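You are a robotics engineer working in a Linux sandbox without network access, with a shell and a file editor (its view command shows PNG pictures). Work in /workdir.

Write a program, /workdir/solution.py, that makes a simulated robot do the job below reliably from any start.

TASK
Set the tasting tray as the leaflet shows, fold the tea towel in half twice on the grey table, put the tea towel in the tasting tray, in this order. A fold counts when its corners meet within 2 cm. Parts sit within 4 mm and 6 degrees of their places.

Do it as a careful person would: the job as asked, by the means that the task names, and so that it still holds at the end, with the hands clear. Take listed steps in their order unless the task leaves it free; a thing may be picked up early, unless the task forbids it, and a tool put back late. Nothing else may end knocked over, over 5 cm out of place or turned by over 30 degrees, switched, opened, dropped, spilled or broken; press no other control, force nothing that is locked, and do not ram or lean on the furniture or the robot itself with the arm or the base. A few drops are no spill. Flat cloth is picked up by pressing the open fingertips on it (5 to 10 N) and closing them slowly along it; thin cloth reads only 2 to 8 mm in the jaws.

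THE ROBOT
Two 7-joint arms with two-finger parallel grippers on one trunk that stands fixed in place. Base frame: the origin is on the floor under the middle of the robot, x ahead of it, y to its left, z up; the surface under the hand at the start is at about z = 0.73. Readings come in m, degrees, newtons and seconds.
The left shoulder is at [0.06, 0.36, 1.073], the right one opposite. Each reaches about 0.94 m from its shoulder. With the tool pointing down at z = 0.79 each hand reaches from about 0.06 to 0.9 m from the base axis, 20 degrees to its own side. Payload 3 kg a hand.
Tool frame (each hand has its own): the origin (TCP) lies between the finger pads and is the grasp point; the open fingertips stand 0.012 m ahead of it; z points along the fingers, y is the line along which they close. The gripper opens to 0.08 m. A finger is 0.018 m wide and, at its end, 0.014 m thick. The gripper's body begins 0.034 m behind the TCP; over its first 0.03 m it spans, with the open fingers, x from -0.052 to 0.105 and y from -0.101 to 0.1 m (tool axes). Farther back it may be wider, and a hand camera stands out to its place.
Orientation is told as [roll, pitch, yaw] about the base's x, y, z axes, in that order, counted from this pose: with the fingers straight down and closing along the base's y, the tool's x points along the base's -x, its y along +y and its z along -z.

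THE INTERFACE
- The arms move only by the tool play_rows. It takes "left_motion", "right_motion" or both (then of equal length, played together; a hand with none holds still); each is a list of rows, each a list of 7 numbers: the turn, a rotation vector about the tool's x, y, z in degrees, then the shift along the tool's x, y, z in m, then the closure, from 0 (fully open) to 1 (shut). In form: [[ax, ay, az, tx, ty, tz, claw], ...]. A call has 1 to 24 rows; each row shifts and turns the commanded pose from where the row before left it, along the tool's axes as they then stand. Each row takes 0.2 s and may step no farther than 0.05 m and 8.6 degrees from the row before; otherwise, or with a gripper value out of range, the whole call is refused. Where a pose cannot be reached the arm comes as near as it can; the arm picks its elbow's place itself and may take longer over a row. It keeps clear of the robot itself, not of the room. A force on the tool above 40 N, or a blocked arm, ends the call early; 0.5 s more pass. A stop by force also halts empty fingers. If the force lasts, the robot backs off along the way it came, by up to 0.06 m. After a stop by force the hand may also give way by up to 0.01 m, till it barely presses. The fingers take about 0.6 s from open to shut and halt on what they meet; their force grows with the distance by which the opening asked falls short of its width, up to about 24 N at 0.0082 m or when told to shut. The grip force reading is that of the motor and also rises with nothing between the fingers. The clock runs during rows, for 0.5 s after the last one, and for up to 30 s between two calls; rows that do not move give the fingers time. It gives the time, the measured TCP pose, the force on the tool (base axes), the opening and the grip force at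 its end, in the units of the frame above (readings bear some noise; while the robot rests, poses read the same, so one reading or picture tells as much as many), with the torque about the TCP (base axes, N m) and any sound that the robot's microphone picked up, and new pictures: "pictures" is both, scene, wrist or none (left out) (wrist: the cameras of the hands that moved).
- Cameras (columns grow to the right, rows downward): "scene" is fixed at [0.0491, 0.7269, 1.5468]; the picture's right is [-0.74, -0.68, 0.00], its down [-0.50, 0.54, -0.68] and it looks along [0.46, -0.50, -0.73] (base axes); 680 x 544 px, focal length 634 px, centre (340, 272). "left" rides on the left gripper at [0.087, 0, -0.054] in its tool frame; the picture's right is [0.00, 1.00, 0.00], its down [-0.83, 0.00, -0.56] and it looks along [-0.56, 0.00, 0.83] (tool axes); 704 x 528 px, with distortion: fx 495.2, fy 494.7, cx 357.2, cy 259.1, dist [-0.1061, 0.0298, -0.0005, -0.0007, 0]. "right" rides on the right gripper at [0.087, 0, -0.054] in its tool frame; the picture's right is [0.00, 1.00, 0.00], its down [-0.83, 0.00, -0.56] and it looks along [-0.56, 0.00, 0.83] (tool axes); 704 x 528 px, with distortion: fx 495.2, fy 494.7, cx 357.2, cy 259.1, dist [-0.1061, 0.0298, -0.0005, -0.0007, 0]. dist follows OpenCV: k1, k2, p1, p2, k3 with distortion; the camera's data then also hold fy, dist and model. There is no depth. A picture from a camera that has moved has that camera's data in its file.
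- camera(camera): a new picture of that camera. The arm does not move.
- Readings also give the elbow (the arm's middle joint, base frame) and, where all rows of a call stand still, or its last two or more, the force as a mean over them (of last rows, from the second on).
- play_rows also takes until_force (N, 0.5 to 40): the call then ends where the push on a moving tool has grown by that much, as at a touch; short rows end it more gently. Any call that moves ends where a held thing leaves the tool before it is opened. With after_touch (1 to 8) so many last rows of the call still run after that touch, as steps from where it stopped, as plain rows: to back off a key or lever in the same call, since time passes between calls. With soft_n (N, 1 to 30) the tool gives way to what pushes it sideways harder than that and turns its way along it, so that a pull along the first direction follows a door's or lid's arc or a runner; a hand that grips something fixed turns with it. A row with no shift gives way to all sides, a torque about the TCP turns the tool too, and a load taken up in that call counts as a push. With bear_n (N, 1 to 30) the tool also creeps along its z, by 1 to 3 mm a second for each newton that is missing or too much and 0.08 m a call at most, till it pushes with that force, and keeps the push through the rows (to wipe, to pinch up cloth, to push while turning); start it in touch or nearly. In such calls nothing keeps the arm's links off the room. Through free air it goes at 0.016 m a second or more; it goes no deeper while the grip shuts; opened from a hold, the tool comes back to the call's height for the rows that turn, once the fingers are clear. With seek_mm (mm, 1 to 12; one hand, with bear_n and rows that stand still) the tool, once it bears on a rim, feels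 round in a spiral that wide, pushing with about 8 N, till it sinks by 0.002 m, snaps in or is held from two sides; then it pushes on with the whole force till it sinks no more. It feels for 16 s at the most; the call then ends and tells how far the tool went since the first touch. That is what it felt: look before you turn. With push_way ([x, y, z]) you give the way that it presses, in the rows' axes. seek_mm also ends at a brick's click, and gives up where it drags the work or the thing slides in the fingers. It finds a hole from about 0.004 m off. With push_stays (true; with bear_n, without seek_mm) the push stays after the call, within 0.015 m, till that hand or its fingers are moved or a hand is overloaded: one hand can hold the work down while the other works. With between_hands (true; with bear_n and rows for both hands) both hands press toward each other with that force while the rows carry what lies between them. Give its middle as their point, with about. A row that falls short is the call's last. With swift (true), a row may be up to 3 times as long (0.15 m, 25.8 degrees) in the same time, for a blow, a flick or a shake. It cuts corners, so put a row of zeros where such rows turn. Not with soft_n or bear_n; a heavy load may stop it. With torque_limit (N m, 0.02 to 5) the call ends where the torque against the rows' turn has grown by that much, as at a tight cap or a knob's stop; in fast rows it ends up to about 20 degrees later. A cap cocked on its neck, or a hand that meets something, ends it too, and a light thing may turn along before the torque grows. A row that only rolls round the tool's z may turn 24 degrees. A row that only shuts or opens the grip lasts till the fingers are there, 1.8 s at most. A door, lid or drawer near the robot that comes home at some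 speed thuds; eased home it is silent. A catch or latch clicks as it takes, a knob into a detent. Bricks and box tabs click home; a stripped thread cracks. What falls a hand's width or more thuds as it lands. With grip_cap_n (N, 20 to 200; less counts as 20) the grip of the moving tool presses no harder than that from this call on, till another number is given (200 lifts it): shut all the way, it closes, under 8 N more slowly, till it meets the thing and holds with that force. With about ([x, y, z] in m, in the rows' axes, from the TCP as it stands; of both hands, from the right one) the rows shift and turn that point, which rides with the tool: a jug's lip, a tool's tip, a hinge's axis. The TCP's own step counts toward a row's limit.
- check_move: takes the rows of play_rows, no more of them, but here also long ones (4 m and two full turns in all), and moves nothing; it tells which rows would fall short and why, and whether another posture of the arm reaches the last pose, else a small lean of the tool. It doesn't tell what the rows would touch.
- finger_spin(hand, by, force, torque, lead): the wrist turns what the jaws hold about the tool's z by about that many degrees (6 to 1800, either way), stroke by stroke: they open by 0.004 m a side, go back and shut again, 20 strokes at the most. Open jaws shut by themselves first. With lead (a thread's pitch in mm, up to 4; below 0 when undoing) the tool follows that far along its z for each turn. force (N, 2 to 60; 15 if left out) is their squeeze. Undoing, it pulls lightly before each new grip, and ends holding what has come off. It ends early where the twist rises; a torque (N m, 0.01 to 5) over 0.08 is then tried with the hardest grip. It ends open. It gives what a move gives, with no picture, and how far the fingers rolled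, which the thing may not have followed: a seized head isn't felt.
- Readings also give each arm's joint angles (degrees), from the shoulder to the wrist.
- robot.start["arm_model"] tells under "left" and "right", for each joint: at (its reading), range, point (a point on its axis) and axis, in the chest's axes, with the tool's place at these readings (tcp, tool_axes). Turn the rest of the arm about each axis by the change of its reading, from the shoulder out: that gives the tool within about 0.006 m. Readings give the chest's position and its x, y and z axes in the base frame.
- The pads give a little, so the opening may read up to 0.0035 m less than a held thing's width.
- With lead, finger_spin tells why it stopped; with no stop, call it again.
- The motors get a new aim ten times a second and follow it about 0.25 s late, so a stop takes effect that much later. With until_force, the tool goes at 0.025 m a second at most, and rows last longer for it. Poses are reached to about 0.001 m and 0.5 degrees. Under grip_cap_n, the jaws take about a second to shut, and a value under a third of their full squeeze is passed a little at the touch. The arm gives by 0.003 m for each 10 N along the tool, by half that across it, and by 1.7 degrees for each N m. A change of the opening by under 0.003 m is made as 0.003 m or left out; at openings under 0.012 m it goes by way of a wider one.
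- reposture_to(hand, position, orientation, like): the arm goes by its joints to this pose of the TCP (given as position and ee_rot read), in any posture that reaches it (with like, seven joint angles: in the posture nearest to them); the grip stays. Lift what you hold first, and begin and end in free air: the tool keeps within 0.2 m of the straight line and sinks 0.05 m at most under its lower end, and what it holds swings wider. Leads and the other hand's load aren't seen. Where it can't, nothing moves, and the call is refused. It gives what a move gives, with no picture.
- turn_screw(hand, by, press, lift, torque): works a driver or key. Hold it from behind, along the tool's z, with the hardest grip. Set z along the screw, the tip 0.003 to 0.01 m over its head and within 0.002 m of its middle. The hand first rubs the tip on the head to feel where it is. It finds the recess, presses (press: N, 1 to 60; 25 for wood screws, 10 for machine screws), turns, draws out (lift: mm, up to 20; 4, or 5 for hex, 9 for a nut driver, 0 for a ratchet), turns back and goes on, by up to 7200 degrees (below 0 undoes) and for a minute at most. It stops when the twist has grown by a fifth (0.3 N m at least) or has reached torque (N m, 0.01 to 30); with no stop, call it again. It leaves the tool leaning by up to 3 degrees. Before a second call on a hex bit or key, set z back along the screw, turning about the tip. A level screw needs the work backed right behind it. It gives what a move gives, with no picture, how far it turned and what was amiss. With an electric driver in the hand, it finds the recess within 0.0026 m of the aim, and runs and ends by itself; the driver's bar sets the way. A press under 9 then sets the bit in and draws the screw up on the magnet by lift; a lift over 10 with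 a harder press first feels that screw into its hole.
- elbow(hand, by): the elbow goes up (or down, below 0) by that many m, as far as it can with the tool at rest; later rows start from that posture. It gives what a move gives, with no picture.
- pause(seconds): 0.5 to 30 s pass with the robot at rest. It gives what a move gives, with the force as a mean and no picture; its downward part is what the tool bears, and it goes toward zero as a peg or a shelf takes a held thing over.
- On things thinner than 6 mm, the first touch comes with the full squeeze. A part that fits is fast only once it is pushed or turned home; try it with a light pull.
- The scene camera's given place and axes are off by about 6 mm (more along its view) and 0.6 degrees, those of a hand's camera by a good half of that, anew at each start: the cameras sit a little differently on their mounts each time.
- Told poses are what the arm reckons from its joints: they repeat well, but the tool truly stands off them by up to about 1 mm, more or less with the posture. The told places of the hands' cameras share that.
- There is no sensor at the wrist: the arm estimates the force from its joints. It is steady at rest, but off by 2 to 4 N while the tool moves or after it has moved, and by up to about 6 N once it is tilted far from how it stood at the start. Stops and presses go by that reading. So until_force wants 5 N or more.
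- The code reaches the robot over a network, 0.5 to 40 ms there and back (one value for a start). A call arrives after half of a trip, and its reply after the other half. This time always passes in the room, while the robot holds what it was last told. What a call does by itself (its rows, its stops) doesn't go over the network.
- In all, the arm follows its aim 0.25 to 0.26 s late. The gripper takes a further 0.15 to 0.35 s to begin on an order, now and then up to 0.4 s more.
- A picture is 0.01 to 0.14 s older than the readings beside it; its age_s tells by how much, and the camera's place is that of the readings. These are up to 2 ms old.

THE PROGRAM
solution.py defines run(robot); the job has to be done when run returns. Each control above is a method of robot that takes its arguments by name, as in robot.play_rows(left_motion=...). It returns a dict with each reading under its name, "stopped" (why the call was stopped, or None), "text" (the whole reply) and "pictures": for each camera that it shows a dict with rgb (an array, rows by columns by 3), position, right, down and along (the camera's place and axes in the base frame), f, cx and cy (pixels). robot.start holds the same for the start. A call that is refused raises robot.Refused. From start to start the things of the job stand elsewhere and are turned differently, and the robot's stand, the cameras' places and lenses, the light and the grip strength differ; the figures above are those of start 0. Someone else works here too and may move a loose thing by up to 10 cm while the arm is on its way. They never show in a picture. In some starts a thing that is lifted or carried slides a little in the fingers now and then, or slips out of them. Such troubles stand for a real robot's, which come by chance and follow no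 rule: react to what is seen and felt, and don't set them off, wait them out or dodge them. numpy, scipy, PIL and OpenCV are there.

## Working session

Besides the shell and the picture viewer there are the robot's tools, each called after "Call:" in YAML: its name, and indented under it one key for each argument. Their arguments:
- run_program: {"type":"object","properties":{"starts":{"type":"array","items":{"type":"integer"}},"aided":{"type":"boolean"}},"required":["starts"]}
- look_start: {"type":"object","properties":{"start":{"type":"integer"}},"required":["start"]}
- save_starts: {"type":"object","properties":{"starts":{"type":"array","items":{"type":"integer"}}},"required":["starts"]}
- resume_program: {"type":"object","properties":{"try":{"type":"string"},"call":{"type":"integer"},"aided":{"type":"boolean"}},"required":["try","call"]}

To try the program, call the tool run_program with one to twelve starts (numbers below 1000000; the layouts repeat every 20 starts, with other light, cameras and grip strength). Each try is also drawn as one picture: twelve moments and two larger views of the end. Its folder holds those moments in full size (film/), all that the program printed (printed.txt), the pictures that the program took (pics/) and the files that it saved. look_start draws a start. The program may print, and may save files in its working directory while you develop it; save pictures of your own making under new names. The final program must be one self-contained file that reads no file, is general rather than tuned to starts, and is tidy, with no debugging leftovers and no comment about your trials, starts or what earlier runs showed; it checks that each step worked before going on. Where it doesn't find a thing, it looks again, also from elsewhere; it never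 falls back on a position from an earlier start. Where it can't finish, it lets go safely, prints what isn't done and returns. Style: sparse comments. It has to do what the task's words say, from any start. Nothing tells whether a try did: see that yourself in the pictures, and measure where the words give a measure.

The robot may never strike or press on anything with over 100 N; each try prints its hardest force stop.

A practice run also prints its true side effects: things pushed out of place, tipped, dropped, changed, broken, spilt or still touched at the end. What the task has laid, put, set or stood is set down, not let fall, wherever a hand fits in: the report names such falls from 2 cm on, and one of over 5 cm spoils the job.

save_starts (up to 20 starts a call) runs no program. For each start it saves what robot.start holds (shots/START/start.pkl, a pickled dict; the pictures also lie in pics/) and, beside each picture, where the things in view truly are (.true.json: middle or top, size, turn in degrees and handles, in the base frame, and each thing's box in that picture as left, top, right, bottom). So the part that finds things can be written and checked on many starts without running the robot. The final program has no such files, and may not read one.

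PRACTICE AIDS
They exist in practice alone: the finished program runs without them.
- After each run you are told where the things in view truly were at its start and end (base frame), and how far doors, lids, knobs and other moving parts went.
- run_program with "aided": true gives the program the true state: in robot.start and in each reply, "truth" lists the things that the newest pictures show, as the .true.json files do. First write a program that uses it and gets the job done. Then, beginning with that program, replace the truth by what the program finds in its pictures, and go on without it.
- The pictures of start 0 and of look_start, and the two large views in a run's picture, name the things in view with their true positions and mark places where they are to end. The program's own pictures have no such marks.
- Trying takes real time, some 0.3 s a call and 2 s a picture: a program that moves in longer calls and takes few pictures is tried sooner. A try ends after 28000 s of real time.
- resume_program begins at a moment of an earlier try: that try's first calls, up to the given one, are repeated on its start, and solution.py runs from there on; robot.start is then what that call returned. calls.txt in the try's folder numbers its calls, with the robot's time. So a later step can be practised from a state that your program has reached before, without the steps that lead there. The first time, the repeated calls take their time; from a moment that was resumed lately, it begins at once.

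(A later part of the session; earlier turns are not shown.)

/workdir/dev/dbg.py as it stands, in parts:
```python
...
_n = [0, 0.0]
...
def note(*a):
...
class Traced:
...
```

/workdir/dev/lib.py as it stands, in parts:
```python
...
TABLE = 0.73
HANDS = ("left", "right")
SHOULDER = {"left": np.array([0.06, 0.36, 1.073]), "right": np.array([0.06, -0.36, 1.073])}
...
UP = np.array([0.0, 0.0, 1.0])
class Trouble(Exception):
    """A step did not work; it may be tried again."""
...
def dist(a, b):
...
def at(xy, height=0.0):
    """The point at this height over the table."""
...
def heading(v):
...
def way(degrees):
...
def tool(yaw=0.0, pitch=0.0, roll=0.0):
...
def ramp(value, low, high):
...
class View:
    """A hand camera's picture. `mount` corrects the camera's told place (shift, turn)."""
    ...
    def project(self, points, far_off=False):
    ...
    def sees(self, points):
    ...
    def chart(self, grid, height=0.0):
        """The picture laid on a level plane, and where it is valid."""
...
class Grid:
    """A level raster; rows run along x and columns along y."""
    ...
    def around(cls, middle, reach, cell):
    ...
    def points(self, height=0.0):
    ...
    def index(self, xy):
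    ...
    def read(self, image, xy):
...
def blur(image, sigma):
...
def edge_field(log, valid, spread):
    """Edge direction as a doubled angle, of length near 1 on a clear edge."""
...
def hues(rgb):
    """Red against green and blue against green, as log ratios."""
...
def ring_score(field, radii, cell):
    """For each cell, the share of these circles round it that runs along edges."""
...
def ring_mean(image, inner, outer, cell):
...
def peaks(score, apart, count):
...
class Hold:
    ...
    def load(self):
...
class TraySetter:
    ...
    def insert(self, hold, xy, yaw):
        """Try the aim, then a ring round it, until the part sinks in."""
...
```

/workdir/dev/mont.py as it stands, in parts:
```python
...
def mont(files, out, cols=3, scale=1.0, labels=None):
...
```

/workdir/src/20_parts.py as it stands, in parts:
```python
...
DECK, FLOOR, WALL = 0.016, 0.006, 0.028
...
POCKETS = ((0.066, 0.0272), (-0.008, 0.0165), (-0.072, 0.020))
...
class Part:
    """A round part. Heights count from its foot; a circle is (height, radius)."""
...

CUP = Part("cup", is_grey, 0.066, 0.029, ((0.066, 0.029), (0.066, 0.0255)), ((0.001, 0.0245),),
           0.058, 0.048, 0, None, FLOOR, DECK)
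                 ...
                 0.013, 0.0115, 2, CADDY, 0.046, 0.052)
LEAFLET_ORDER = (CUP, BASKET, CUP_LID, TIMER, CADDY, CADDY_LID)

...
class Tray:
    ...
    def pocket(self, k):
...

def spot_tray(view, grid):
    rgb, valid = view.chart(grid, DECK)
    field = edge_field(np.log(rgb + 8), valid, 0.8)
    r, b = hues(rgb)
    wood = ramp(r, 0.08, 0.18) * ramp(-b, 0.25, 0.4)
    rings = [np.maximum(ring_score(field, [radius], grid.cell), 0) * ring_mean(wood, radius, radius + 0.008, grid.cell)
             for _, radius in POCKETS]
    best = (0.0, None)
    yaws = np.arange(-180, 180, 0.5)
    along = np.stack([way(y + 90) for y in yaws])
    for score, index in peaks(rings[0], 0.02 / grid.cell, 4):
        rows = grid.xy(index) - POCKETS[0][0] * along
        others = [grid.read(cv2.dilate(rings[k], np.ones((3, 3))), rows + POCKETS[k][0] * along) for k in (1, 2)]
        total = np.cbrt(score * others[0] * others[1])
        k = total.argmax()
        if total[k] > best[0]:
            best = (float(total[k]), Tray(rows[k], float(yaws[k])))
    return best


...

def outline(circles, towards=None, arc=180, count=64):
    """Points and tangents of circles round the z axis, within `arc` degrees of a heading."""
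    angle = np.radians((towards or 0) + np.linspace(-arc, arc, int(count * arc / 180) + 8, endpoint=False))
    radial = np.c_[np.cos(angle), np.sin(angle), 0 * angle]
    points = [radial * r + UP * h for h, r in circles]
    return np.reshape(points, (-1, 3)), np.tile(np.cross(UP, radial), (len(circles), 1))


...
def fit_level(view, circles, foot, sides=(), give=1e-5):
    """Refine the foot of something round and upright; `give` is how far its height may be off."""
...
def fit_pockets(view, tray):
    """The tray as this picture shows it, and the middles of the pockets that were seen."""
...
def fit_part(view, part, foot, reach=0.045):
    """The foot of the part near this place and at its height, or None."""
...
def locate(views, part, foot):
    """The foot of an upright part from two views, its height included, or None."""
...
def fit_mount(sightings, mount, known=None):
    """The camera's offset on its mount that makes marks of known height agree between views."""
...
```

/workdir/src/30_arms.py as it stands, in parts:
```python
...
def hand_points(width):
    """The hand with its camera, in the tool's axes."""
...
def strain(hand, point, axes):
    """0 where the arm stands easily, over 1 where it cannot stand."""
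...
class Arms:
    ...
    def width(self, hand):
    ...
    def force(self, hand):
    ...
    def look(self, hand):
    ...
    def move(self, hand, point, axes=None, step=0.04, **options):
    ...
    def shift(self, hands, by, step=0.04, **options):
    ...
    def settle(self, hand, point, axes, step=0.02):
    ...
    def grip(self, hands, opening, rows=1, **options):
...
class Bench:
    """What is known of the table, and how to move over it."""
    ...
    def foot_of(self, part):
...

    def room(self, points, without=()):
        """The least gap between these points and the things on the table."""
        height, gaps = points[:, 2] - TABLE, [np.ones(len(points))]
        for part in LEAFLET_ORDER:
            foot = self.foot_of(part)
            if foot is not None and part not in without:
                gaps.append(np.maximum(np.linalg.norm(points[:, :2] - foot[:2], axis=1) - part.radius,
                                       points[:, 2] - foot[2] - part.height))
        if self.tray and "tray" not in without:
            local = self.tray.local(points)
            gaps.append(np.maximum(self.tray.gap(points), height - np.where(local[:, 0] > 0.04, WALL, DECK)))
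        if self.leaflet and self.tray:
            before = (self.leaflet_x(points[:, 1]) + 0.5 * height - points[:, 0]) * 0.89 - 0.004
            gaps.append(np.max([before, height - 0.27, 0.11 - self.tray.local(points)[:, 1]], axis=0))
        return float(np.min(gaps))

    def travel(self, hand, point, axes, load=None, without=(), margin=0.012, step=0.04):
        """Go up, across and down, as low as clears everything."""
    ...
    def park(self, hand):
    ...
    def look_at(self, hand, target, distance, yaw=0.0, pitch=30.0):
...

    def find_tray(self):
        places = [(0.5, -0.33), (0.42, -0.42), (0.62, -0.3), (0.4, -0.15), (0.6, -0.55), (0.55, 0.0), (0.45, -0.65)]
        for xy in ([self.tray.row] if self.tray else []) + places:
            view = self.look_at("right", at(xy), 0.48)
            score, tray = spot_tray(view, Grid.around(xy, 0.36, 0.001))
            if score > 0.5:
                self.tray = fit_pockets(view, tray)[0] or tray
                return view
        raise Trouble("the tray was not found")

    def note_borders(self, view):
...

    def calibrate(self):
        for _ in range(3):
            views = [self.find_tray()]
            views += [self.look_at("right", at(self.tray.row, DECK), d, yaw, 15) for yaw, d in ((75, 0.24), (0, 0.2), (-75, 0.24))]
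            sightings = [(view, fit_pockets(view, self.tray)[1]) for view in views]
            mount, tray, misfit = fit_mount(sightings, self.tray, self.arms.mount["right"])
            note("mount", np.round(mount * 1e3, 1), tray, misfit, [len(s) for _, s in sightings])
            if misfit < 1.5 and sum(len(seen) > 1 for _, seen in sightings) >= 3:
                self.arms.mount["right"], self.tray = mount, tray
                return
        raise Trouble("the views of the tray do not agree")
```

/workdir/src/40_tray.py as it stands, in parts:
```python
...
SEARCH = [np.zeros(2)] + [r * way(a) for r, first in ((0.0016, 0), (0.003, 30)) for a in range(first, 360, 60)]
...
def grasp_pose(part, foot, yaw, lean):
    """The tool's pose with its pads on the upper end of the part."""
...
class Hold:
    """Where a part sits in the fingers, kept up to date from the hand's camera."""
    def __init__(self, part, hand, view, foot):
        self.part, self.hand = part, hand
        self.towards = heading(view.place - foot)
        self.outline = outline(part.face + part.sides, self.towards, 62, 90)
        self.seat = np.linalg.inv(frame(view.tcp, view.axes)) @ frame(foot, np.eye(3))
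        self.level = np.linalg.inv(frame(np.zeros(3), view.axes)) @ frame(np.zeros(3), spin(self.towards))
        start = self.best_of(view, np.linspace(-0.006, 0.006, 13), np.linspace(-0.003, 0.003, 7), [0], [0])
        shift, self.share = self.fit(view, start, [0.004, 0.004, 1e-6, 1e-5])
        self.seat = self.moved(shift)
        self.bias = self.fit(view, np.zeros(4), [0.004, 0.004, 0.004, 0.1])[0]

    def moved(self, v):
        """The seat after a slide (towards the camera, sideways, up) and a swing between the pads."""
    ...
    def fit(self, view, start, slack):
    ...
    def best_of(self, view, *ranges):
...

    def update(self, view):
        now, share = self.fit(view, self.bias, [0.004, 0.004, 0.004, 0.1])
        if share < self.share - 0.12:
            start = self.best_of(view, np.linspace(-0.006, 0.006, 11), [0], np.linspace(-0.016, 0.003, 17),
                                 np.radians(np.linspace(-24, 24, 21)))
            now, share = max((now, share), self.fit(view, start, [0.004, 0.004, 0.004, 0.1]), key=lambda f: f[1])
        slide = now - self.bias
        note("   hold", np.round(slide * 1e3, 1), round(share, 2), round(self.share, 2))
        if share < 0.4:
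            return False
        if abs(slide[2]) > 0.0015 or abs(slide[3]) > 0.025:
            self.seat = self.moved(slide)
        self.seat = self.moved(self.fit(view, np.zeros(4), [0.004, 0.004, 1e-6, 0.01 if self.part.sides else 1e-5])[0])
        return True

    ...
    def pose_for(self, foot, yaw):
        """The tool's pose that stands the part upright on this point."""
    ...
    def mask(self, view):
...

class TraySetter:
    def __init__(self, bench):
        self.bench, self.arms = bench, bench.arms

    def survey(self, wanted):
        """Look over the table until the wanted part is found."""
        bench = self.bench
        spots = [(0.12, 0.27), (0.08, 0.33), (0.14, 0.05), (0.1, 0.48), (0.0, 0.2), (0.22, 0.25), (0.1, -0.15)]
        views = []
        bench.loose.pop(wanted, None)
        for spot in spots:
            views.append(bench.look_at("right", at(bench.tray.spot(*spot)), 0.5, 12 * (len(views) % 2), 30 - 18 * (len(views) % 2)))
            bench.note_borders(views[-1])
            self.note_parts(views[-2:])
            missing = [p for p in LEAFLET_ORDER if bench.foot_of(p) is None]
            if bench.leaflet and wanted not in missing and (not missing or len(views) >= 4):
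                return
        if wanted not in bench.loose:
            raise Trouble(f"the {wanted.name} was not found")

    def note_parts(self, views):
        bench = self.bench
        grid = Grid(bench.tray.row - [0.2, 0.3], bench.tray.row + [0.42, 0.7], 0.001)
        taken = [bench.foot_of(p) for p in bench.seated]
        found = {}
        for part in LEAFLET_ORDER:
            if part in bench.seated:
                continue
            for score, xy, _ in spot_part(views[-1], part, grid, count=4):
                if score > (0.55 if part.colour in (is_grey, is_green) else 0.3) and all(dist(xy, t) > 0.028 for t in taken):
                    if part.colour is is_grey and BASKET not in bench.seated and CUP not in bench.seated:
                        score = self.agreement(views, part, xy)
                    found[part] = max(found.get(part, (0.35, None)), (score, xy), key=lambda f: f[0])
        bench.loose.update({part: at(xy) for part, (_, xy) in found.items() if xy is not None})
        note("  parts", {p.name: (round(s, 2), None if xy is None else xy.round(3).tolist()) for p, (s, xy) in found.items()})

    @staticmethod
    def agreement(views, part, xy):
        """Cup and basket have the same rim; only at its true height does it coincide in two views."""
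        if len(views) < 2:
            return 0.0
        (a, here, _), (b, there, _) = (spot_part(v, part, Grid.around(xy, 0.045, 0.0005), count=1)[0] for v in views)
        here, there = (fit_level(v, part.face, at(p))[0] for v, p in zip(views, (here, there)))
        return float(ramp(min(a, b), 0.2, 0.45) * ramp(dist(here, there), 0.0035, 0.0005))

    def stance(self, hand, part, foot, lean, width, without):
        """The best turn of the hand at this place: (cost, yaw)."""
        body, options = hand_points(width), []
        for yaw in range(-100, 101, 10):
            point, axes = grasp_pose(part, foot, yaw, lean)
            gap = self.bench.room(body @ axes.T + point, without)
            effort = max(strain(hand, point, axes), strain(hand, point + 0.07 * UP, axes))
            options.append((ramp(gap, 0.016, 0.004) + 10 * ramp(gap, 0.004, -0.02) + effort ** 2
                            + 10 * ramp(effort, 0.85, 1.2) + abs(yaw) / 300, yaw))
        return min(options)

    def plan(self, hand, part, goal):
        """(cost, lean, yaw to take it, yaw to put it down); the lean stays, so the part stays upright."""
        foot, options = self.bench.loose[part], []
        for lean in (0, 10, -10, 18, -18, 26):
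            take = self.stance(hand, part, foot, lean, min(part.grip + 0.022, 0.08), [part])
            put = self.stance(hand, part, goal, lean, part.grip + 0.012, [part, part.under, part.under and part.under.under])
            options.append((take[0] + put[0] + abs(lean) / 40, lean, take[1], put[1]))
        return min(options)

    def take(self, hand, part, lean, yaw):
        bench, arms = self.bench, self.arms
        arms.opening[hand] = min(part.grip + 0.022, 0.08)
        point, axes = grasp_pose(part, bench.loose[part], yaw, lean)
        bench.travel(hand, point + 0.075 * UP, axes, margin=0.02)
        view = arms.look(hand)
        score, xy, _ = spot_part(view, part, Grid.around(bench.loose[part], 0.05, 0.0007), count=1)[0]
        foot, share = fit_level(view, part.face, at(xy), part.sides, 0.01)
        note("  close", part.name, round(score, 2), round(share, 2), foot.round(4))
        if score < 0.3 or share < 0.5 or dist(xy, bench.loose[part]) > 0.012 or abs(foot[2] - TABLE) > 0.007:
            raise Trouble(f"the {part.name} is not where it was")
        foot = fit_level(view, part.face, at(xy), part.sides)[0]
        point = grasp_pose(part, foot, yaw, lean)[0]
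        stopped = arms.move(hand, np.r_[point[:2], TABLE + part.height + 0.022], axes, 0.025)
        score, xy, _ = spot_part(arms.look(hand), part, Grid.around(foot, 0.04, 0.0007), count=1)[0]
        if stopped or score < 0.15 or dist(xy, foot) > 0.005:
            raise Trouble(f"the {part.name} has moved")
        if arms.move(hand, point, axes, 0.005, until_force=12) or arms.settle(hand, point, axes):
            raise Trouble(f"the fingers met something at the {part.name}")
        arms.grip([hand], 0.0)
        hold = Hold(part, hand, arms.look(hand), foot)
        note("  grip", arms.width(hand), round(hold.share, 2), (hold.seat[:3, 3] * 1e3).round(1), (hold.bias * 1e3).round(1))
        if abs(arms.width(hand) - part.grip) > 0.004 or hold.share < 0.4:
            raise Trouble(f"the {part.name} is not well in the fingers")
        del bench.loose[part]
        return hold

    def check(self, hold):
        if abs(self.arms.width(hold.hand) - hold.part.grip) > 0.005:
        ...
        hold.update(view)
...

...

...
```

```bash
cd /workdir && python3 - <<'EOF'
s=open('src/20_parts.py').read()
a=s.index('CUP = Part('); b=s.index('LEAFLET_ORDER =')
s=s[:a]+'''CUP = Part("cup", is_grey, 0.066, 0.0296, ((0.066, 0.0296), (0.066, 0.0261)), ((0.001, 0.0245),),
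           0.058, 0.048, 0, None, FLOOR, DECK)
BASKET = Part("basket", is_grey, 0.055, 0.0296, ((0.055, 0.0296), (0.055, 0.026)), ((0.042, 0.0296), (0.001, 0.0195)),
              0.058, 0.043, 0, CUP, 0.030, 0.072)
CUP_LID = Part("cup lid", is_teal, 0.026, 0.0295, ((0.0095, 0.0294), (0.026, 0.0078)), (),
               0.015, 0.0125, 0, BASKET, 0.078, 0.085)
TIMER = Part("sand timer", is_red, 0.084, 0.016, ((0.084, 0.0155),), ((0.072, 0.0157), (0.0005, 0.0155)),
             0.031, 0.069, 1, None, FLOOR, DECK)
CADDY = Part("caddy", is_green, 0.046, 0.0195, ((0.046, 0.0195), (0.046, 0.0168)), ((0.0005, 0.019),),
             0.0386, 0.030, 2, None, FLOOR, DECK)
CADDY_LID = Part("caddy lid", is_brass, 0.024, 0.0196, ((0.008, 0.0196), (0.024, 0.0058)), (),
                 0.013, 0.0115, 2, CADDY, 0.046, 0.052)
'''+s[b:]
open('src/20_parts.py','w').write(s)
EOF
./mk; cat > /tmp/d.py <<'EOF'
import pickle,sys,time
sys.path.insert(0,'/workdir/dev')
from lib import *
from mont import mont
np.set_printoptions(precision=2,suppress=True,linewidth=220)
res={}; ims=[]
for s in range(12):
    if s==7: continue
    D=pickle.load(open(f'/workdir/runs/004_start{s}/views.pkl','rb'))
    th={t['name']:t for d in D for t in d[4] if 'centre' in t}
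    V=[View(d[1],d[2],d[3],0.08,np.zeros(6)) for d in D]
    sc,tr=spot_tray(V[0],Grid((0.2,-0.6),(0.85,0.25),0.001))
    m,mis=fit_mount([(v,fit_pockets(v,tr)[1]) for v in [V[0]]+V[2:6]],np.zeros(6))
    for v in V: v.mount=m
    for k,(n,p) in enumerate(zip(['tasting cup','infuser basket','cup lid','sand timer','leaf caddy','caddy lid'],LEAFLET_ORDER)):
        tp=np.array(th[n]['centre'][:2]); v=V[6+k]
        f=fit_part(v,p,at(tp))
        if f is None: continue
        g,sh=fit_level(v,p.face,f,p.sides); g2,sh2=fit_level(v,p.face,f,p.sides,0.01)
        res.setdefault(n,[]).append([*((f[:2]-tp)*1e3),*((g[:2]-tp)*1e3),sh,(g2[2]-TABLE)*1e3])
        if s in (1,4):
            im=cv2.resize(np.clip(v.rgb[...,::-1]*1.5,0,255).astype(np.uint8),None,fx=3,fy=3,interpolation=cv2.INTER_CUBIC)
            P=np.r_[outline(p.face,count=30)[0],outline(p.sides,heading(v.place-f),55,40)[0]]+f
            uv=(v.project(P)+0.5)*3-0.5
            for q in uv: cv2.circle(im,tuple(q.round().astype(int)),1,(0,255,255),-1)
            c=((uv.min(0)+uv.max(0))/2).astype(int)
            ims.append(im[c[1]-400:c[1]+400,c[0]-300:c[0]+300])
for k,v in res.items(): print(k,np.median(v,0),np.std(v,0))
mont([ims[i] for i in (0,1,2,3,4,5)],'view/a.png',3,1)
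EOF
python3 /tmp/d.py
```

```text
tasting cup [ 0.48 -0.61  0.45 -0.61  0.87  0.38] [1.02 1.11 1.04 1.12 0.02 0.69]
infuser basket [-0.12 -0.12 -0.18 -0.11  0.82  0.17] [0.93 1.17 0.94 1.18 0.04 0.78]
cup lid [-0.58  0.15 -0.59  0.14  0.92 -0.64] [1.09 0.93 1.08 0.91 0.03 0.88]
sand timer [-1.49 -0.43 -0.71 -0.42  0.82 -1.3 ] [1.27 1.12 1.3  1.09 0.05 0.96]
leaf caddy [0.12 0.11 0.05 0.11 0.98 0.34] [0.95 1.12 0.93 1.12 0.01 0.99]
caddy lid [ 0.85 -0.53  0.84 -0.51  0.99 -0.88] [1.12 1.   1.12 1.01 0.03 1.04]
```

View /workdir/view/a.png

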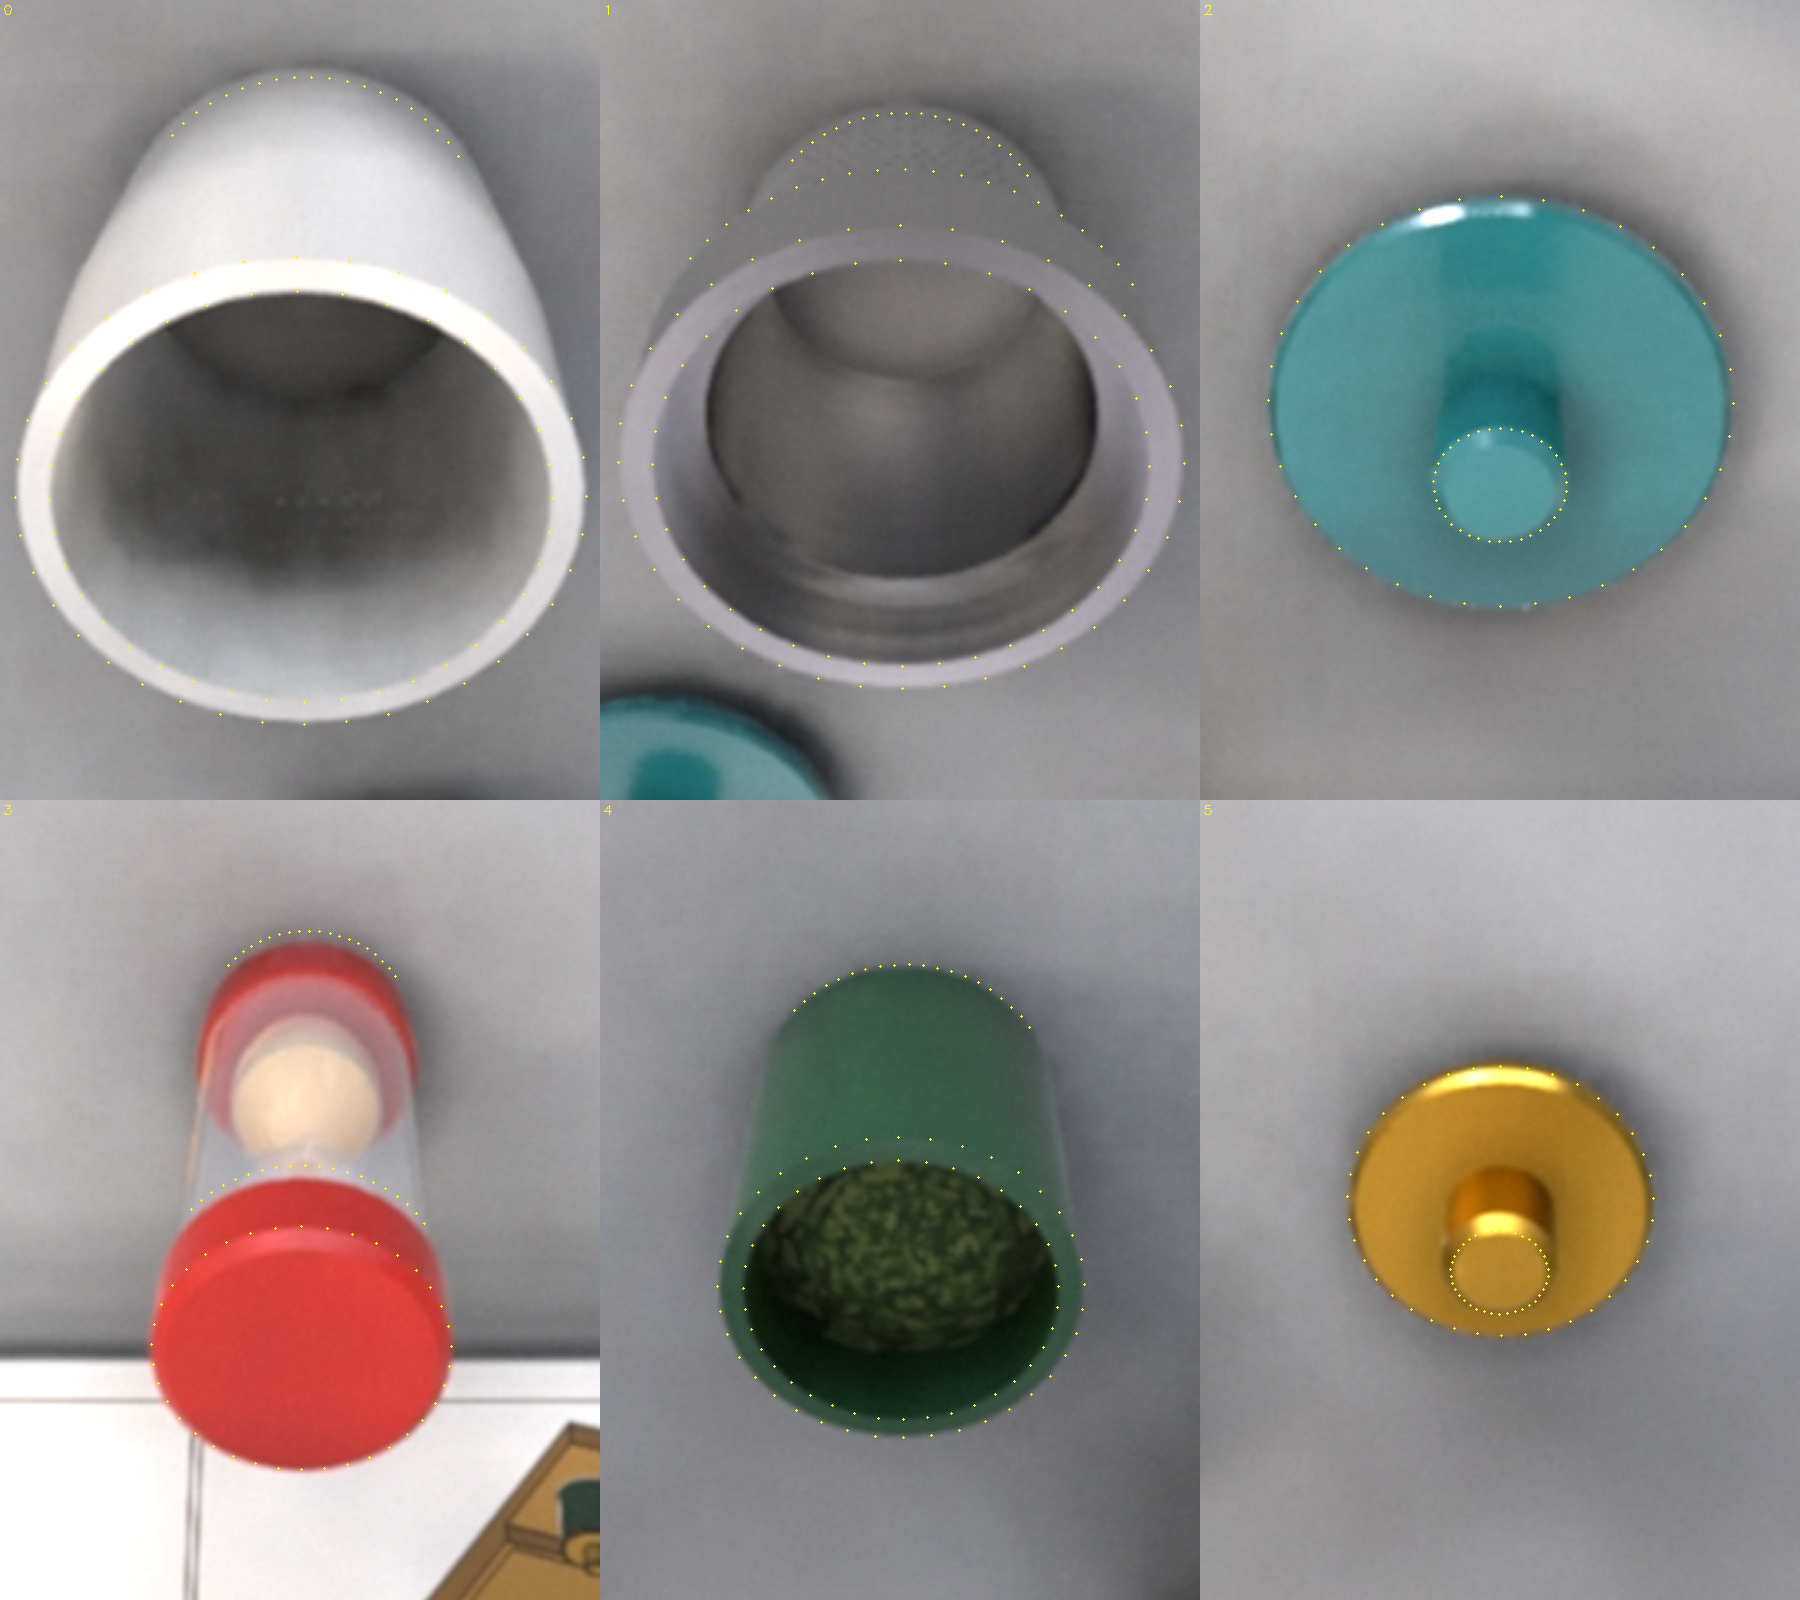

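```bash
cd /workdir && python3 - <<'EOF'
s=open('src/20_parts.py').read()
s=s.replace("((0.001, 0.0245),)","((0.001, 0.0258),)").replace("((0.042, 0.0296), (0.001, 0.0195))","((0.0405, 0.0296), (0.001, 0.0208))")
s=s.replace("((0.084, 0.0155),), ((0.072, 0.0157), (0.0005, 0.0155))","((0.082, 0.0158),), ((0.072, 0.0157), (0.001, 0.0155))")
open('src/20_parts.py','w').write(s)
EOF
./mk; python3 /tmp/d.py
python3 - <<'EOF'
s=open('/workdir/src/30_arms.py').read()
a=s.index("    def calibrate(self):")
s=s[:a]+'''    def calibrate(self, hand, views, marks, known=None):
        mount, misfit = fit_mount(list(zip(views, marks)), self.arms.mount[hand], known)
        note("mount", hand, np.round(mount * 1e3, 1), round(misfit, 2), [len(m) for m in marks])
        if misfit > 1.5:
            return False
        self.arms.mount[hand][:] = mount
        return True

    def calibrate_right(self):
        """On the tray's pockets."""
        for _ in range(3):
            views = [self.find_tray()]
            views += [self.look_at("right", at(self.tray.row, DECK), distance, yaw, 15)
                      for yaw, distance in ((75, 0.24), (-75, 0.24), (0, 0.2))]
            marks = [fit_pockets(view, self.tray)[1] for view in views]
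            if sum(len(m) > 1 for m in marks) >= 3 and self.calibrate("right", views, marks):
                self.tray = fit_pockets(views[-1], self.tray)[0] or self.tray
                return
        raise Trouble("the views of the tray do not agree")

    def calibrate_left(self):
        """On the loose parts, whose places the right hand's camera has given."""
        self.park("right")
        known = {part: foot + UP * part.face[0][0] for part, foot in self.loose.items()}
        target = np.mean(sorted(known.values(), key=lambda p: dist(p, SHOULDER["left"]))[:3], axis=0)
        views = [self.look_at("left", target, distance, yaw, 15) for yaw, distance in ((0, 0.42), (-100, 0.27), (-30, 0.25))]
        marks = []
        for view in views:
            feet = {part: fit_part(view, part, foot) for part, foot in self.loose.items() if view.sees(known[part])}
            marks.append({part: foot + UP * part.face[0][0] for part, foot in feet.items()
                          if foot is not None and dist(foot, known[part]) < 0.025})
        if sum(len(m) for m in marks) >= 4:
            self.calibrate("left", views, marks, known)
        self.park("left")


'''
s=s.replace('''    def find_tray(self):
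        places =''','''    def follow_tray(self, view):
        """Find the tray by its seated parts and its empty pockets."""
        grid = Grid.around(self.tray.row, 0.24, 0.001)
        tops = {part.pocket: part for part in self.seated}
        score, tray = spot_tray(view, grid, tops)
        if score > 0.45:
            self.tray = tray
        return score > 0.45

    def find_tray(self):
        places =''') if False else s
open('/workdir/src/30_arms.py','w').write(s)
EOF
```

```text
tasting cup [ 0.48 -0.61  0.45 -0.61  1.    0.21] [1.02 1.11 1.   1.11 0.01 0.68]
infuser basket [-0.12 -0.12 -0.03 -0.1   0.9  -0.09] [0.93 1.17 0.91 1.18 0.03 0.75]
cup lid [-0.58  0.15 -0.59  0.14  0.92 -0.64] [1.09 0.93 1.08 0.91 0.03 0.88]
sand timer [-0.05 -0.43 -0.25 -0.41  0.99  1.17] [1.26 1.11 1.2  1.11 0.02 0.88]
leaf caddy [0.12 0.11 0.05 0.11 0.98 0.34] [0.95 1.12 0.93 1.12 0.01 0.99]
caddy lid [ 0.85 -0.53  0.84 -0.51  0.99 -0.88] [1.12 1.   1.12 1.01 0.03 1.04]
```

```bash
cd /workdir && python3 - <<'EOF'
s=open('src/20_parts.py').read()
a=s.index("def spot_tray"); b=s.index("def outline")
s=s[:a]+'''def part_score(view, part, grid, foot=0.0):
    height, radius = part.face[0]
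    rgb, valid = view.chart(grid, foot + height)
    ring = ring_score(edge_field(np.log(rgb + 8), valid, 0.8), [r for h, r in part.face if h == height], grid.cell)
    tint = part.colour(*hues(blur(rgb, 1))) * valid
    return np.maximum(ring, 0) * ramp(ring_mean(tint, 0, radius - 0.001, grid.cell), 0.25, 0.7)


def spot_part(view, part, grid, foot=0.0, count=3):
    """Likely places of a standing part, best first: (score, xy)."""
    return [(s, grid.xy(k)) for s, k in peaks(part_score(view, part, grid, foot), part.radius / grid.cell, count)]


def spot_tray(view, grid, seated=()):
    """The tray by its three pockets, or by the parts that sit in them: (score, tray)."""
    rgb, valid = view.chart(grid, DECK)
    field = edge_field(np.log(rgb + 8), valid, 0.8)
    r, b = hues(rgb)
    wood = ramp(r, 0.08, 0.18) * ramp(-b, 0.25, 0.4)
    rings = [np.maximum(ring_score(field, [radius], grid.cell), 0) * ring_mean(wood, radius, radius + 0.008, grid.cell)
             for _, radius in POCKETS]
    for k, part in {part.pocket: part for part in seated}.items():
        rings[k] = np.maximum(rings[k], part_score(view, part, grid, part.seat))
    best = (0.0, None)
    yaws = np.arange(-180, 180, 0.5)
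    along = np.stack([way(y + 90) for y in yaws])
    near = [blur(cv2.dilate(ring.astype(np.float32), np.ones((5, 5))), 1.5) for ring in rings]
    for score, index in peaks(rings[0], 0.02 / grid.cell, 4):
        rows = grid.xy(index) - POCKETS[0][0] * along
        total = np.cbrt(score * np.prod([grid.read(near[k], rows + POCKETS[k][0] * along) for k in (1, 2)], axis=0))
        k = total.argmax()
        if total[k] > best[0]:
            best = (float(total[k]), Tray(rows[k], float(yaws[k])))
    return best


'''+s[b:]
open('src/20_parts.py','w').write(s)

s=open('src/30_arms.py').read()
s=s.replace('''            score, tray = spot_tray(view, Grid.around(xy, 0.36, 0.001))
            if score > 0.5:
                self.tray = fit_pockets(view, tray)[0] or tray
''','''            score, tray = spot_tray(view, Grid.around(xy, 0.36, 0.001), self.seated)
            note("tray", round(score, 2), tray)
            if score > 0.5:
                self.tray = tray
''')
open('src/30_arms.py','w').write(s)

s=open('src/40_tray.py').read()
s=s.replace('''        shift, self.share = self.fit(view, start, [0.004, 0.004, 1e-6, 1e-5])
        self.seat = self.moved(shift)
''','''        shift, self.share = self.fit(view, start, [0.004, 0.004, 1e-6, 1e-5])
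        if self.share < 0.6:
            shift, self.share = max((shift, self.share), self.search(view, 0.004), key=lambda f: f[1])
        self.seat = self.moved(shift)
''')
s=s.replace('''    def update(self, view):
        now, share = self.fit(view, self.bias, [0.004, 0.004, 0.004, 0.1])
        if share < self.share - 0.12:
            start = self.best_of(view, np.linspace(-0.006, 0.006, 11), [0], np.linspace(-0.016, 0.003, 17),
                                 np.radians(np.linspace(-24, 24, 21)))
            now, share = max((now, share), self.fit(view, start, [0.004, 0.004, 0.004, 0.1]), key=lambda f: f[1])
''','''    def search(self, view, drop):
        start = self.best_of(view, np.linspace(-0.006, 0.006, 11), [0], np.arange(-drop, 0.004, 0.0012),
                             np.radians(np.linspace(-24, 24, 21)))
        return self.fit(view, start, [0.004, 0.004, 0.004, 0.1])

    def update(self, view):
        now, share = self.fit(view, self.bias, [0.004, 0.004, 0.004, 0.1])
        if share < self.share - 0.12:
            now, share = max((now, share), self.search(view, 0.016), key=lambda f: f[1])
''')
a=s.index("class TraySetter")
s=s[:a]+'''class TraySetter:
    def __init__(self, bench):
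        self.bench, self.arms = bench, bench.arms
        self.hold = None

    def goal(self, part):
        return at(self.bench.tray.pocket(part.pocket), part.seat)

    def survey(self, wanted):
        """Look over the table until the wanted part is found."""
        bench = self.bench
        spots = [(0.12, 0.27), (0.08, 0.33), (0.14, 0.05), (0.1, 0.48), (0.0, 0.2), (0.22, 0.25), (0.1, -0.15)]
        views = []
        bench.loose.pop(wanted, None)
        for k, spot in enumerate(spots):
            views.append(bench.look_at("right", at(bench.tray.spot(*spot)), 0.5, 12 * (k % 2), 30 - 18 * (k % 2)))
            bench.note_borders(views[-1])
            self.note_parts(views[-2:])
            missing = [p for p in LEAFLET_ORDER if bench.foot_of(p) is None]
            if bench.leaflet and wanted not in missing and (not missing or k >= 3):
                return
        if wanted not in bench.loose:
            raise Trouble(f"the {wanted.name} was not found")

    def note_parts(self, views):
        bench = self.bench
        grid = Grid(bench.tray.row - [0.2, 0.3], bench.tray.row + [0.42, 0.7], 0.001)
        taken = [bench.foot_of(p) for p in bench.seated]
        found = {}
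        for part in LEAFLET_ORDER:
            if part in bench.seated:
                continue
            for score, xy in spot_part(views[-1], part, grid, count=4):
                if score > (0.55 if part.colour in (is_grey, is_green) else 0.3) and all(dist(xy, t) > 0.028 for t in taken):
                    if part.colour is is_grey and CUP not in bench.seated:
                        score = self.agreement(views, part, xy)
                    found[part] = max(found.get(part, (0.35, None)), (score, xy), key=lambda f: f[0])
        bench.loose.update({part: at(xy) for part, (_, xy) in found.items() if xy is not None})
        note("  parts", {p.name: (round(s, 2), None if xy is None else xy.round(3).tolist()) for p, (s, xy) in found.items()})

    @staticmethod
    def agreement(views, part, xy):
        """Cup and basket have the same rim; only at its true height does it coincide in two views."""
        feet = [fit_part(view, part, at(xy)) for view in views]
        if len(feet) < 2 or any(foot is None for foot in feet):
            return 0.0
        return float(ramp(dist(*feet), 0.0035, 0.0005))

    def inspect(self, part, foot):
        """Where the part stands near this place, from above and aslant."""
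        views = [self.bench.look_at("right", foot + UP * part.height, 0.19, 0, pitch) for pitch in (0, 34)]
        return locate(views, part, foot)

    def stance(self, hand, part, foot, lean, width, without):
        """The best turn of the hand at this place: (cost, yaw)."""
        body, options = hand_points(width), []
        for yaw in range(-100, 101, 10):
            point, axes = grasp_pose(part, foot, yaw, lean)
            gap = self.bench.room(body @ axes.T + point, without)
            effort = max(strain(hand, point, axes), strain(hand, point + 0.07 * UP, axes))
            options.append((ramp(gap, 0.016, 0.004) + 10 * ramp(gap, 0.004, -0.02) + effort ** 2
                            + 10 * ramp(effort, 0.85, 1.2) + abs(yaw) / 300, yaw))
        return min(options)

    def plan(self, hand, part, goal):
        """(cost, lean, yaw to take it, yaw to put it down); the lean stays, so the part stays upright."""
        foot, options = self.bench.loose[part], []
        stack = [part, part.under, part.under and part.under.under]
        for lean in (0, 10, -10, 18, -18, 26):
            take = self.stance(hand, part, foot, lean, min(part.grip + 0.022, 0.08), stack if foot[2] > TABLE + 0.02 else [part])
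            put = self.stance(hand, part, goal, lean, part.grip + 0.012, stack)
            options.append((take[0] + put[0] + abs(lean) / 40, lean, take[1], put[1]))
        return min(options)

    def take(self, hand, part, lean, yaw):
        bench, arms = self.bench, self.arms
        arms.opening[hand] = min(part.grip + 0.022, 0.08)
        place = bench.loose[part]
        point, axes = grasp_pose(part, place, yaw, lean)
        bench.travel(hand, point + 0.075 * UP, axes, margin=0.02)
        view = arms.look(hand)
        foot = fit_part(view, part, place)
        if foot is None or dist(foot, place) > 0.012 or abs(fit_level(view, part.face, foot, part.sides, 0.01)[0][2] - foot[2]) > 0.007:
            raise Trouble(f"the {part.name} is not where it was")
        foot = fit_level(view, part.face, foot, part.sides)[0]
        point = grasp_pose(part, foot, yaw, lean)[0]
        stopped = arms.move(hand, np.r_[point[:2], foot[2] + part.height + 0.022], axes, 0.025)
        score, xy = spot_part(arms.look(hand), part, Grid.around(foot, 0.04, 0.0007), foot[2] - TABLE, 1)[0]
        if stopped or score < 0.15 or dist(xy, foot) > 0.005:
            raise Trouble(f"the {part.name} has moved")
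        if arms.move(hand, point, axes, 0.005, until_force=12) or arms.settle(hand, point, axes):
            raise Trouble(f"the fingers met something at the {part.name}")
        arms.grip([hand], 0.0)
        hold = Hold(part, hand, arms.look(hand), foot)
        note("  grip", arms.width(hand), round(hold.share, 2), (hold.seat[:3, 3] * 1e3).round(1), (hold.bias * 1e3).round(1))
        if abs(arms.width(hand) - part.grip) > 0.004 or hold.share < 0.4:
            raise Trouble(f"the {part.name} is not well in the fingers")
        del bench.loose[part]
        self.hold = hold

    def holding(self):
        return self.hold and abs(self.arms.width(self.hold.hand) - self.hold.part.grip) < 0.005

    def check(self):
        if not self.holding():
            raise Trouble(f"the {self.hold.part.name} slipped out")
        view = self.arms.look(self.hold.hand)
        self.hold.update(view)
        self.hold.mask(view)
        return view

    def carry(self, foot, yaw):
        hold = self.hold
        point, axes = hold.pose_for(foot, yaw)
        self.arms.shift([hold.hand], 0.012 * UP, 0.012)
        if self.holding():
            self.bench.travel(hold.hand, point, axes, hold.load(), margin=0.007, step=0.03)
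        return self.check()

    def sight(self, view, part):
        """The middle of the opening that the part goes into."""
        tray = self.bench.tray
        if part.under:
            foot = fit_part(view, part.under, self.goal(part.under))
        else:
            radius = POCKETS[part.pocket][1]
            grid = Grid.around(tray.pocket(part.pocket), radius + 0.016, 0.0007)
            rgb, valid = view.chart(grid, DECK)
            (score, index), = peaks(ring_score(edge_field(np.log(rgb + 8), valid, 0.8), [radius], grid.cell), 1, 1)
            foot, share = fit_level(view, [(DECK, radius)], at(grid.xy(index)))
            foot = foot if score > 0.25 and share > 0.5 else None
        if foot is None:
            raise Trouble(f"the place for the {part.name} was not seen")
        note("  sight", ((foot[:2] - tray.pocket(part.pocket)) * 1e3).round(1))
        tray.row = tray.row + foot[:2] - tray.pocket(part.pocket)
        return foot[:2]

    def insert(self, xy, yaw):
        """Try the aim, then a ring round it, until the part sinks in."""
        arms, hold = self.arms, self.hold
        part, hand = hold.part, hold.hand
        arms.move(hand, *hold.pose_for(at(xy, part.entry + 0.014), yaw), step=0.025)
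        for offset in SEARCH:
            self.check()
            above, axes = hold.pose_for(at(xy + offset, part.entry + 0.003), yaw)
            if arms.settle(hand, above, axes, 0.01):
                break
            free = arms.force(hand)[2]
            arms.move(hand, above - 0.007 * UP, axes, 0.0025)
            note("  probe", (offset * 1e3).round(1), round((above[2] - arms.point(hand)[2] - 0.003) * 1e3, 1), arms.force(hand))
            if above[2] - arms.point(hand)[2] > 0.0053 and arms.force(hand)[2] - free < 7:
                home = np.r_[arms.point(hand)[:2], above[2] - 0.003 - part.entry + part.seat]
                if arms.point(hand)[2] > home[2] + 0.008:
                    arms.move(hand, home + 0.004 * UP, axes, 0.005, until_force=12)
                arms.move(hand, home, axes, 0.002, until_force=9)
                note("  home", round((arms.point(hand)[2] - home[2]) * 1e3, 1), arms.force(hand))
                if arms.point(hand)[2] < home[2] + 0.009:
                    return
            arms.move(hand, np.r_[arms.point(hand)[:2], above[2] + 0.002], axes, 0.008)
        raise Trouble(f"the {part.name} does not go in")

    def release(self):
        hand, self.hold = self.hold.hand, None
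        self.arms.grip([hand], min(self.arms.width(hand) + 0.012, 0.08))
        self.arms.shift([hand], 0.05 * UP, 0.02)

    def free_spot(self, hand):
        """Bare table beside the tray, in easy reach."""
        bench = self.bench
        spots = [at(bench.tray.spot(ahead, left)) for ahead in np.arange(0, 0.25, 0.03) for left in np.arange(0.17, 0.34, 0.03)]
        return max(spots, key=lambda p: min(bench.room(np.array([p + 0.005 * UP, p + 0.02 * UP]), flat=True), 0.07)
                   - 0.05 * max(strain(h, p + 0.06 * UP, tool()) for h in {hand, "right"}))

    def put_down(self, spot, yaw):
        hold = self.hold
        self.carry(spot + 0.012 * UP, yaw)
        self.arms.move(hold.hand, *hold.pose_for(spot, yaw), step=0.003, until_force=9)
        self.bench.loose[hold.part] = spot
        self.release()

    def set_part(self, part):
        bench = self.bench
        cost, lean, take_yaw, put_yaw = self.plan("right", part, self.goal(part))
        note(" plan", part.name, round(cost, 2), lean, take_yaw, put_yaw)
        if cost > 3:
            spot = self.free_spot("left")
            other = self.plan("left", part, spot)
            if other[0] < cost - 1:
                bench.park("right")
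                self.take("left", part, *other[1:3])
                self.put_down(spot, other[3])
                bench.park("left")
                return
        self.take("right", part, lean, take_yaw)
        aside = way(put_yaw) * (2 * part.radius - 0.005)
        view = self.carry(at(self.goal(part)[:2] + aside, max(part.entry + 0.018, WALL + 0.01)), put_yaw)
        self.insert(self.sight(view, part), put_yaw)
        self.release()
        bench.loose[part] = self.goal(part)

    def recover(self):
        """Set down what is held, get the hands clear and find the tray again."""
        bench, arms = self.bench, self.arms
        if self.holding():
            hand = self.hold.hand
            self.put_down(self.free_spot(hand), heading(arms.axes(hand)[:, 1]) - 90)
        elif self.hold:
            point = arms.point(self.hold.hand)
            near_goal = dist(point, self.goal(self.hold.part)) < 0.03
            bench.loose[self.hold.part] = self.goal(self.hold.part) if near_goal else at(point)
            self.hold = None
        for hand in HANDS:
            if arms.point(hand)[2] < TABLE + 0.16:
                arms.grip([hand], min(arms.width(hand) + 0.012, 0.08))
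                arms.shift([hand], 0.08 * UP, 0.02)
        bench.park("left")
        bench.find_tray()

    def find(self, part):
        """Bring the part's place up to date; what stands on the tray needs a close look."""
        bench = self.bench
        for surveyed in (False, True):
            if part in bench.loose and bench.tray.gap(bench.loose[part]) < 0:
                foot = self.inspect(part, bench.loose[part])
                note("  inspect", part.name, None if foot is None else ((foot - self.goal(part)) * 1e3).round(1))
                if foot is not None:
                    bench.loose[part] = foot
                    return
            if not surveyed:
                self.survey(part)

    def run(self):
        bench, troubles = self.bench, 0
        for part in LEAFLET_ORDER:
            for _ in range(8):
                try:
                    self.find(part)
                    off = bench.loose[part] - self.goal(part)
                    if np.linalg.norm(off[:2]) < 0.006 and abs(off[2]) < 0.0035:
                        del bench.loose[part]
                        bench.seated.append(part)
                        break
                    self.set_part(part)
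                except Trouble as trouble:
                    note("TROUBLE", trouble, self.arms.robot.truth.get(TRUE[part.name]))
                    self.recover()
            else:
                raise Trouble(f"the {part.name} could not be set")


'''
open('src/40_tray.py','w').write(s)

s=open('src/30_arms.py').read()
s=s.replace('''    def room(self, points, without=()):
        """The least gap between these points and the things on the table."""
        height, gaps = points[:, 2] - TABLE, [np.ones(len(points))]
''','''    def room(self, points, without=()):
        """The least gap between these points and the things on the table."""
        height, gaps = points[:, 2] - TABLE, [np.ones(len(points))]
''')
open('src/30_arms.py','w').write(s)
s=open('src/40_tray.py').read()
s=s.replace("min(bench.room(np.array([p + 0.005 * UP, p + 0.02 * UP]), flat=True), 0.07)","min(bench.room(np.array([p - 0.1 * UP, p])), 0.07)")
open('src/40_tray.py','w').write(s)
EOF
cat >> dev/dbg.py <<'EOF'
TRUE = dict(zip([p.name for p in LEAFLET_ORDER], ['tasting cup', 'infuser basket', 'cup lid', 'sand timer', 'leaf caddy', 'caddy lid']))
EOF
cat > dev/r1.py <<'EOF'
def run(robot):
    bench = Bench(Traced(robot))
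    try:
        bench.park("left")
        bench.calibrate_right()
        setter = TraySetter(bench)
        setter.survey(CUP)
        bench.calibrate_left()
        setter.run()
        view = bench.find_tray()
        bench.park("right")
        note("DONE", bench.near_edge, bench.leaflet)
        _pickle.dump((bench.tray.row, bench.tray.yaw, bench.near_edge, bench.leaflet, bench.arms.mount, _n[0]), open("state.pkl", "wb"))
    except Trouble as t:
        note("GAVE UP", t)
EOF
./mk dev/dbg.py dev/r1.py
```

```text
(no output)
```

```bash
cd /workdir && sed -i 's/min(bench.room(np.array(\[p - 0.1 \* UP, p\])), 0.07)/min(bench.room(p[None]), 0.07)/' src/40_tray.py && ./mk dev/dbg.py dev/r1.py
```

```text
(no output)
```

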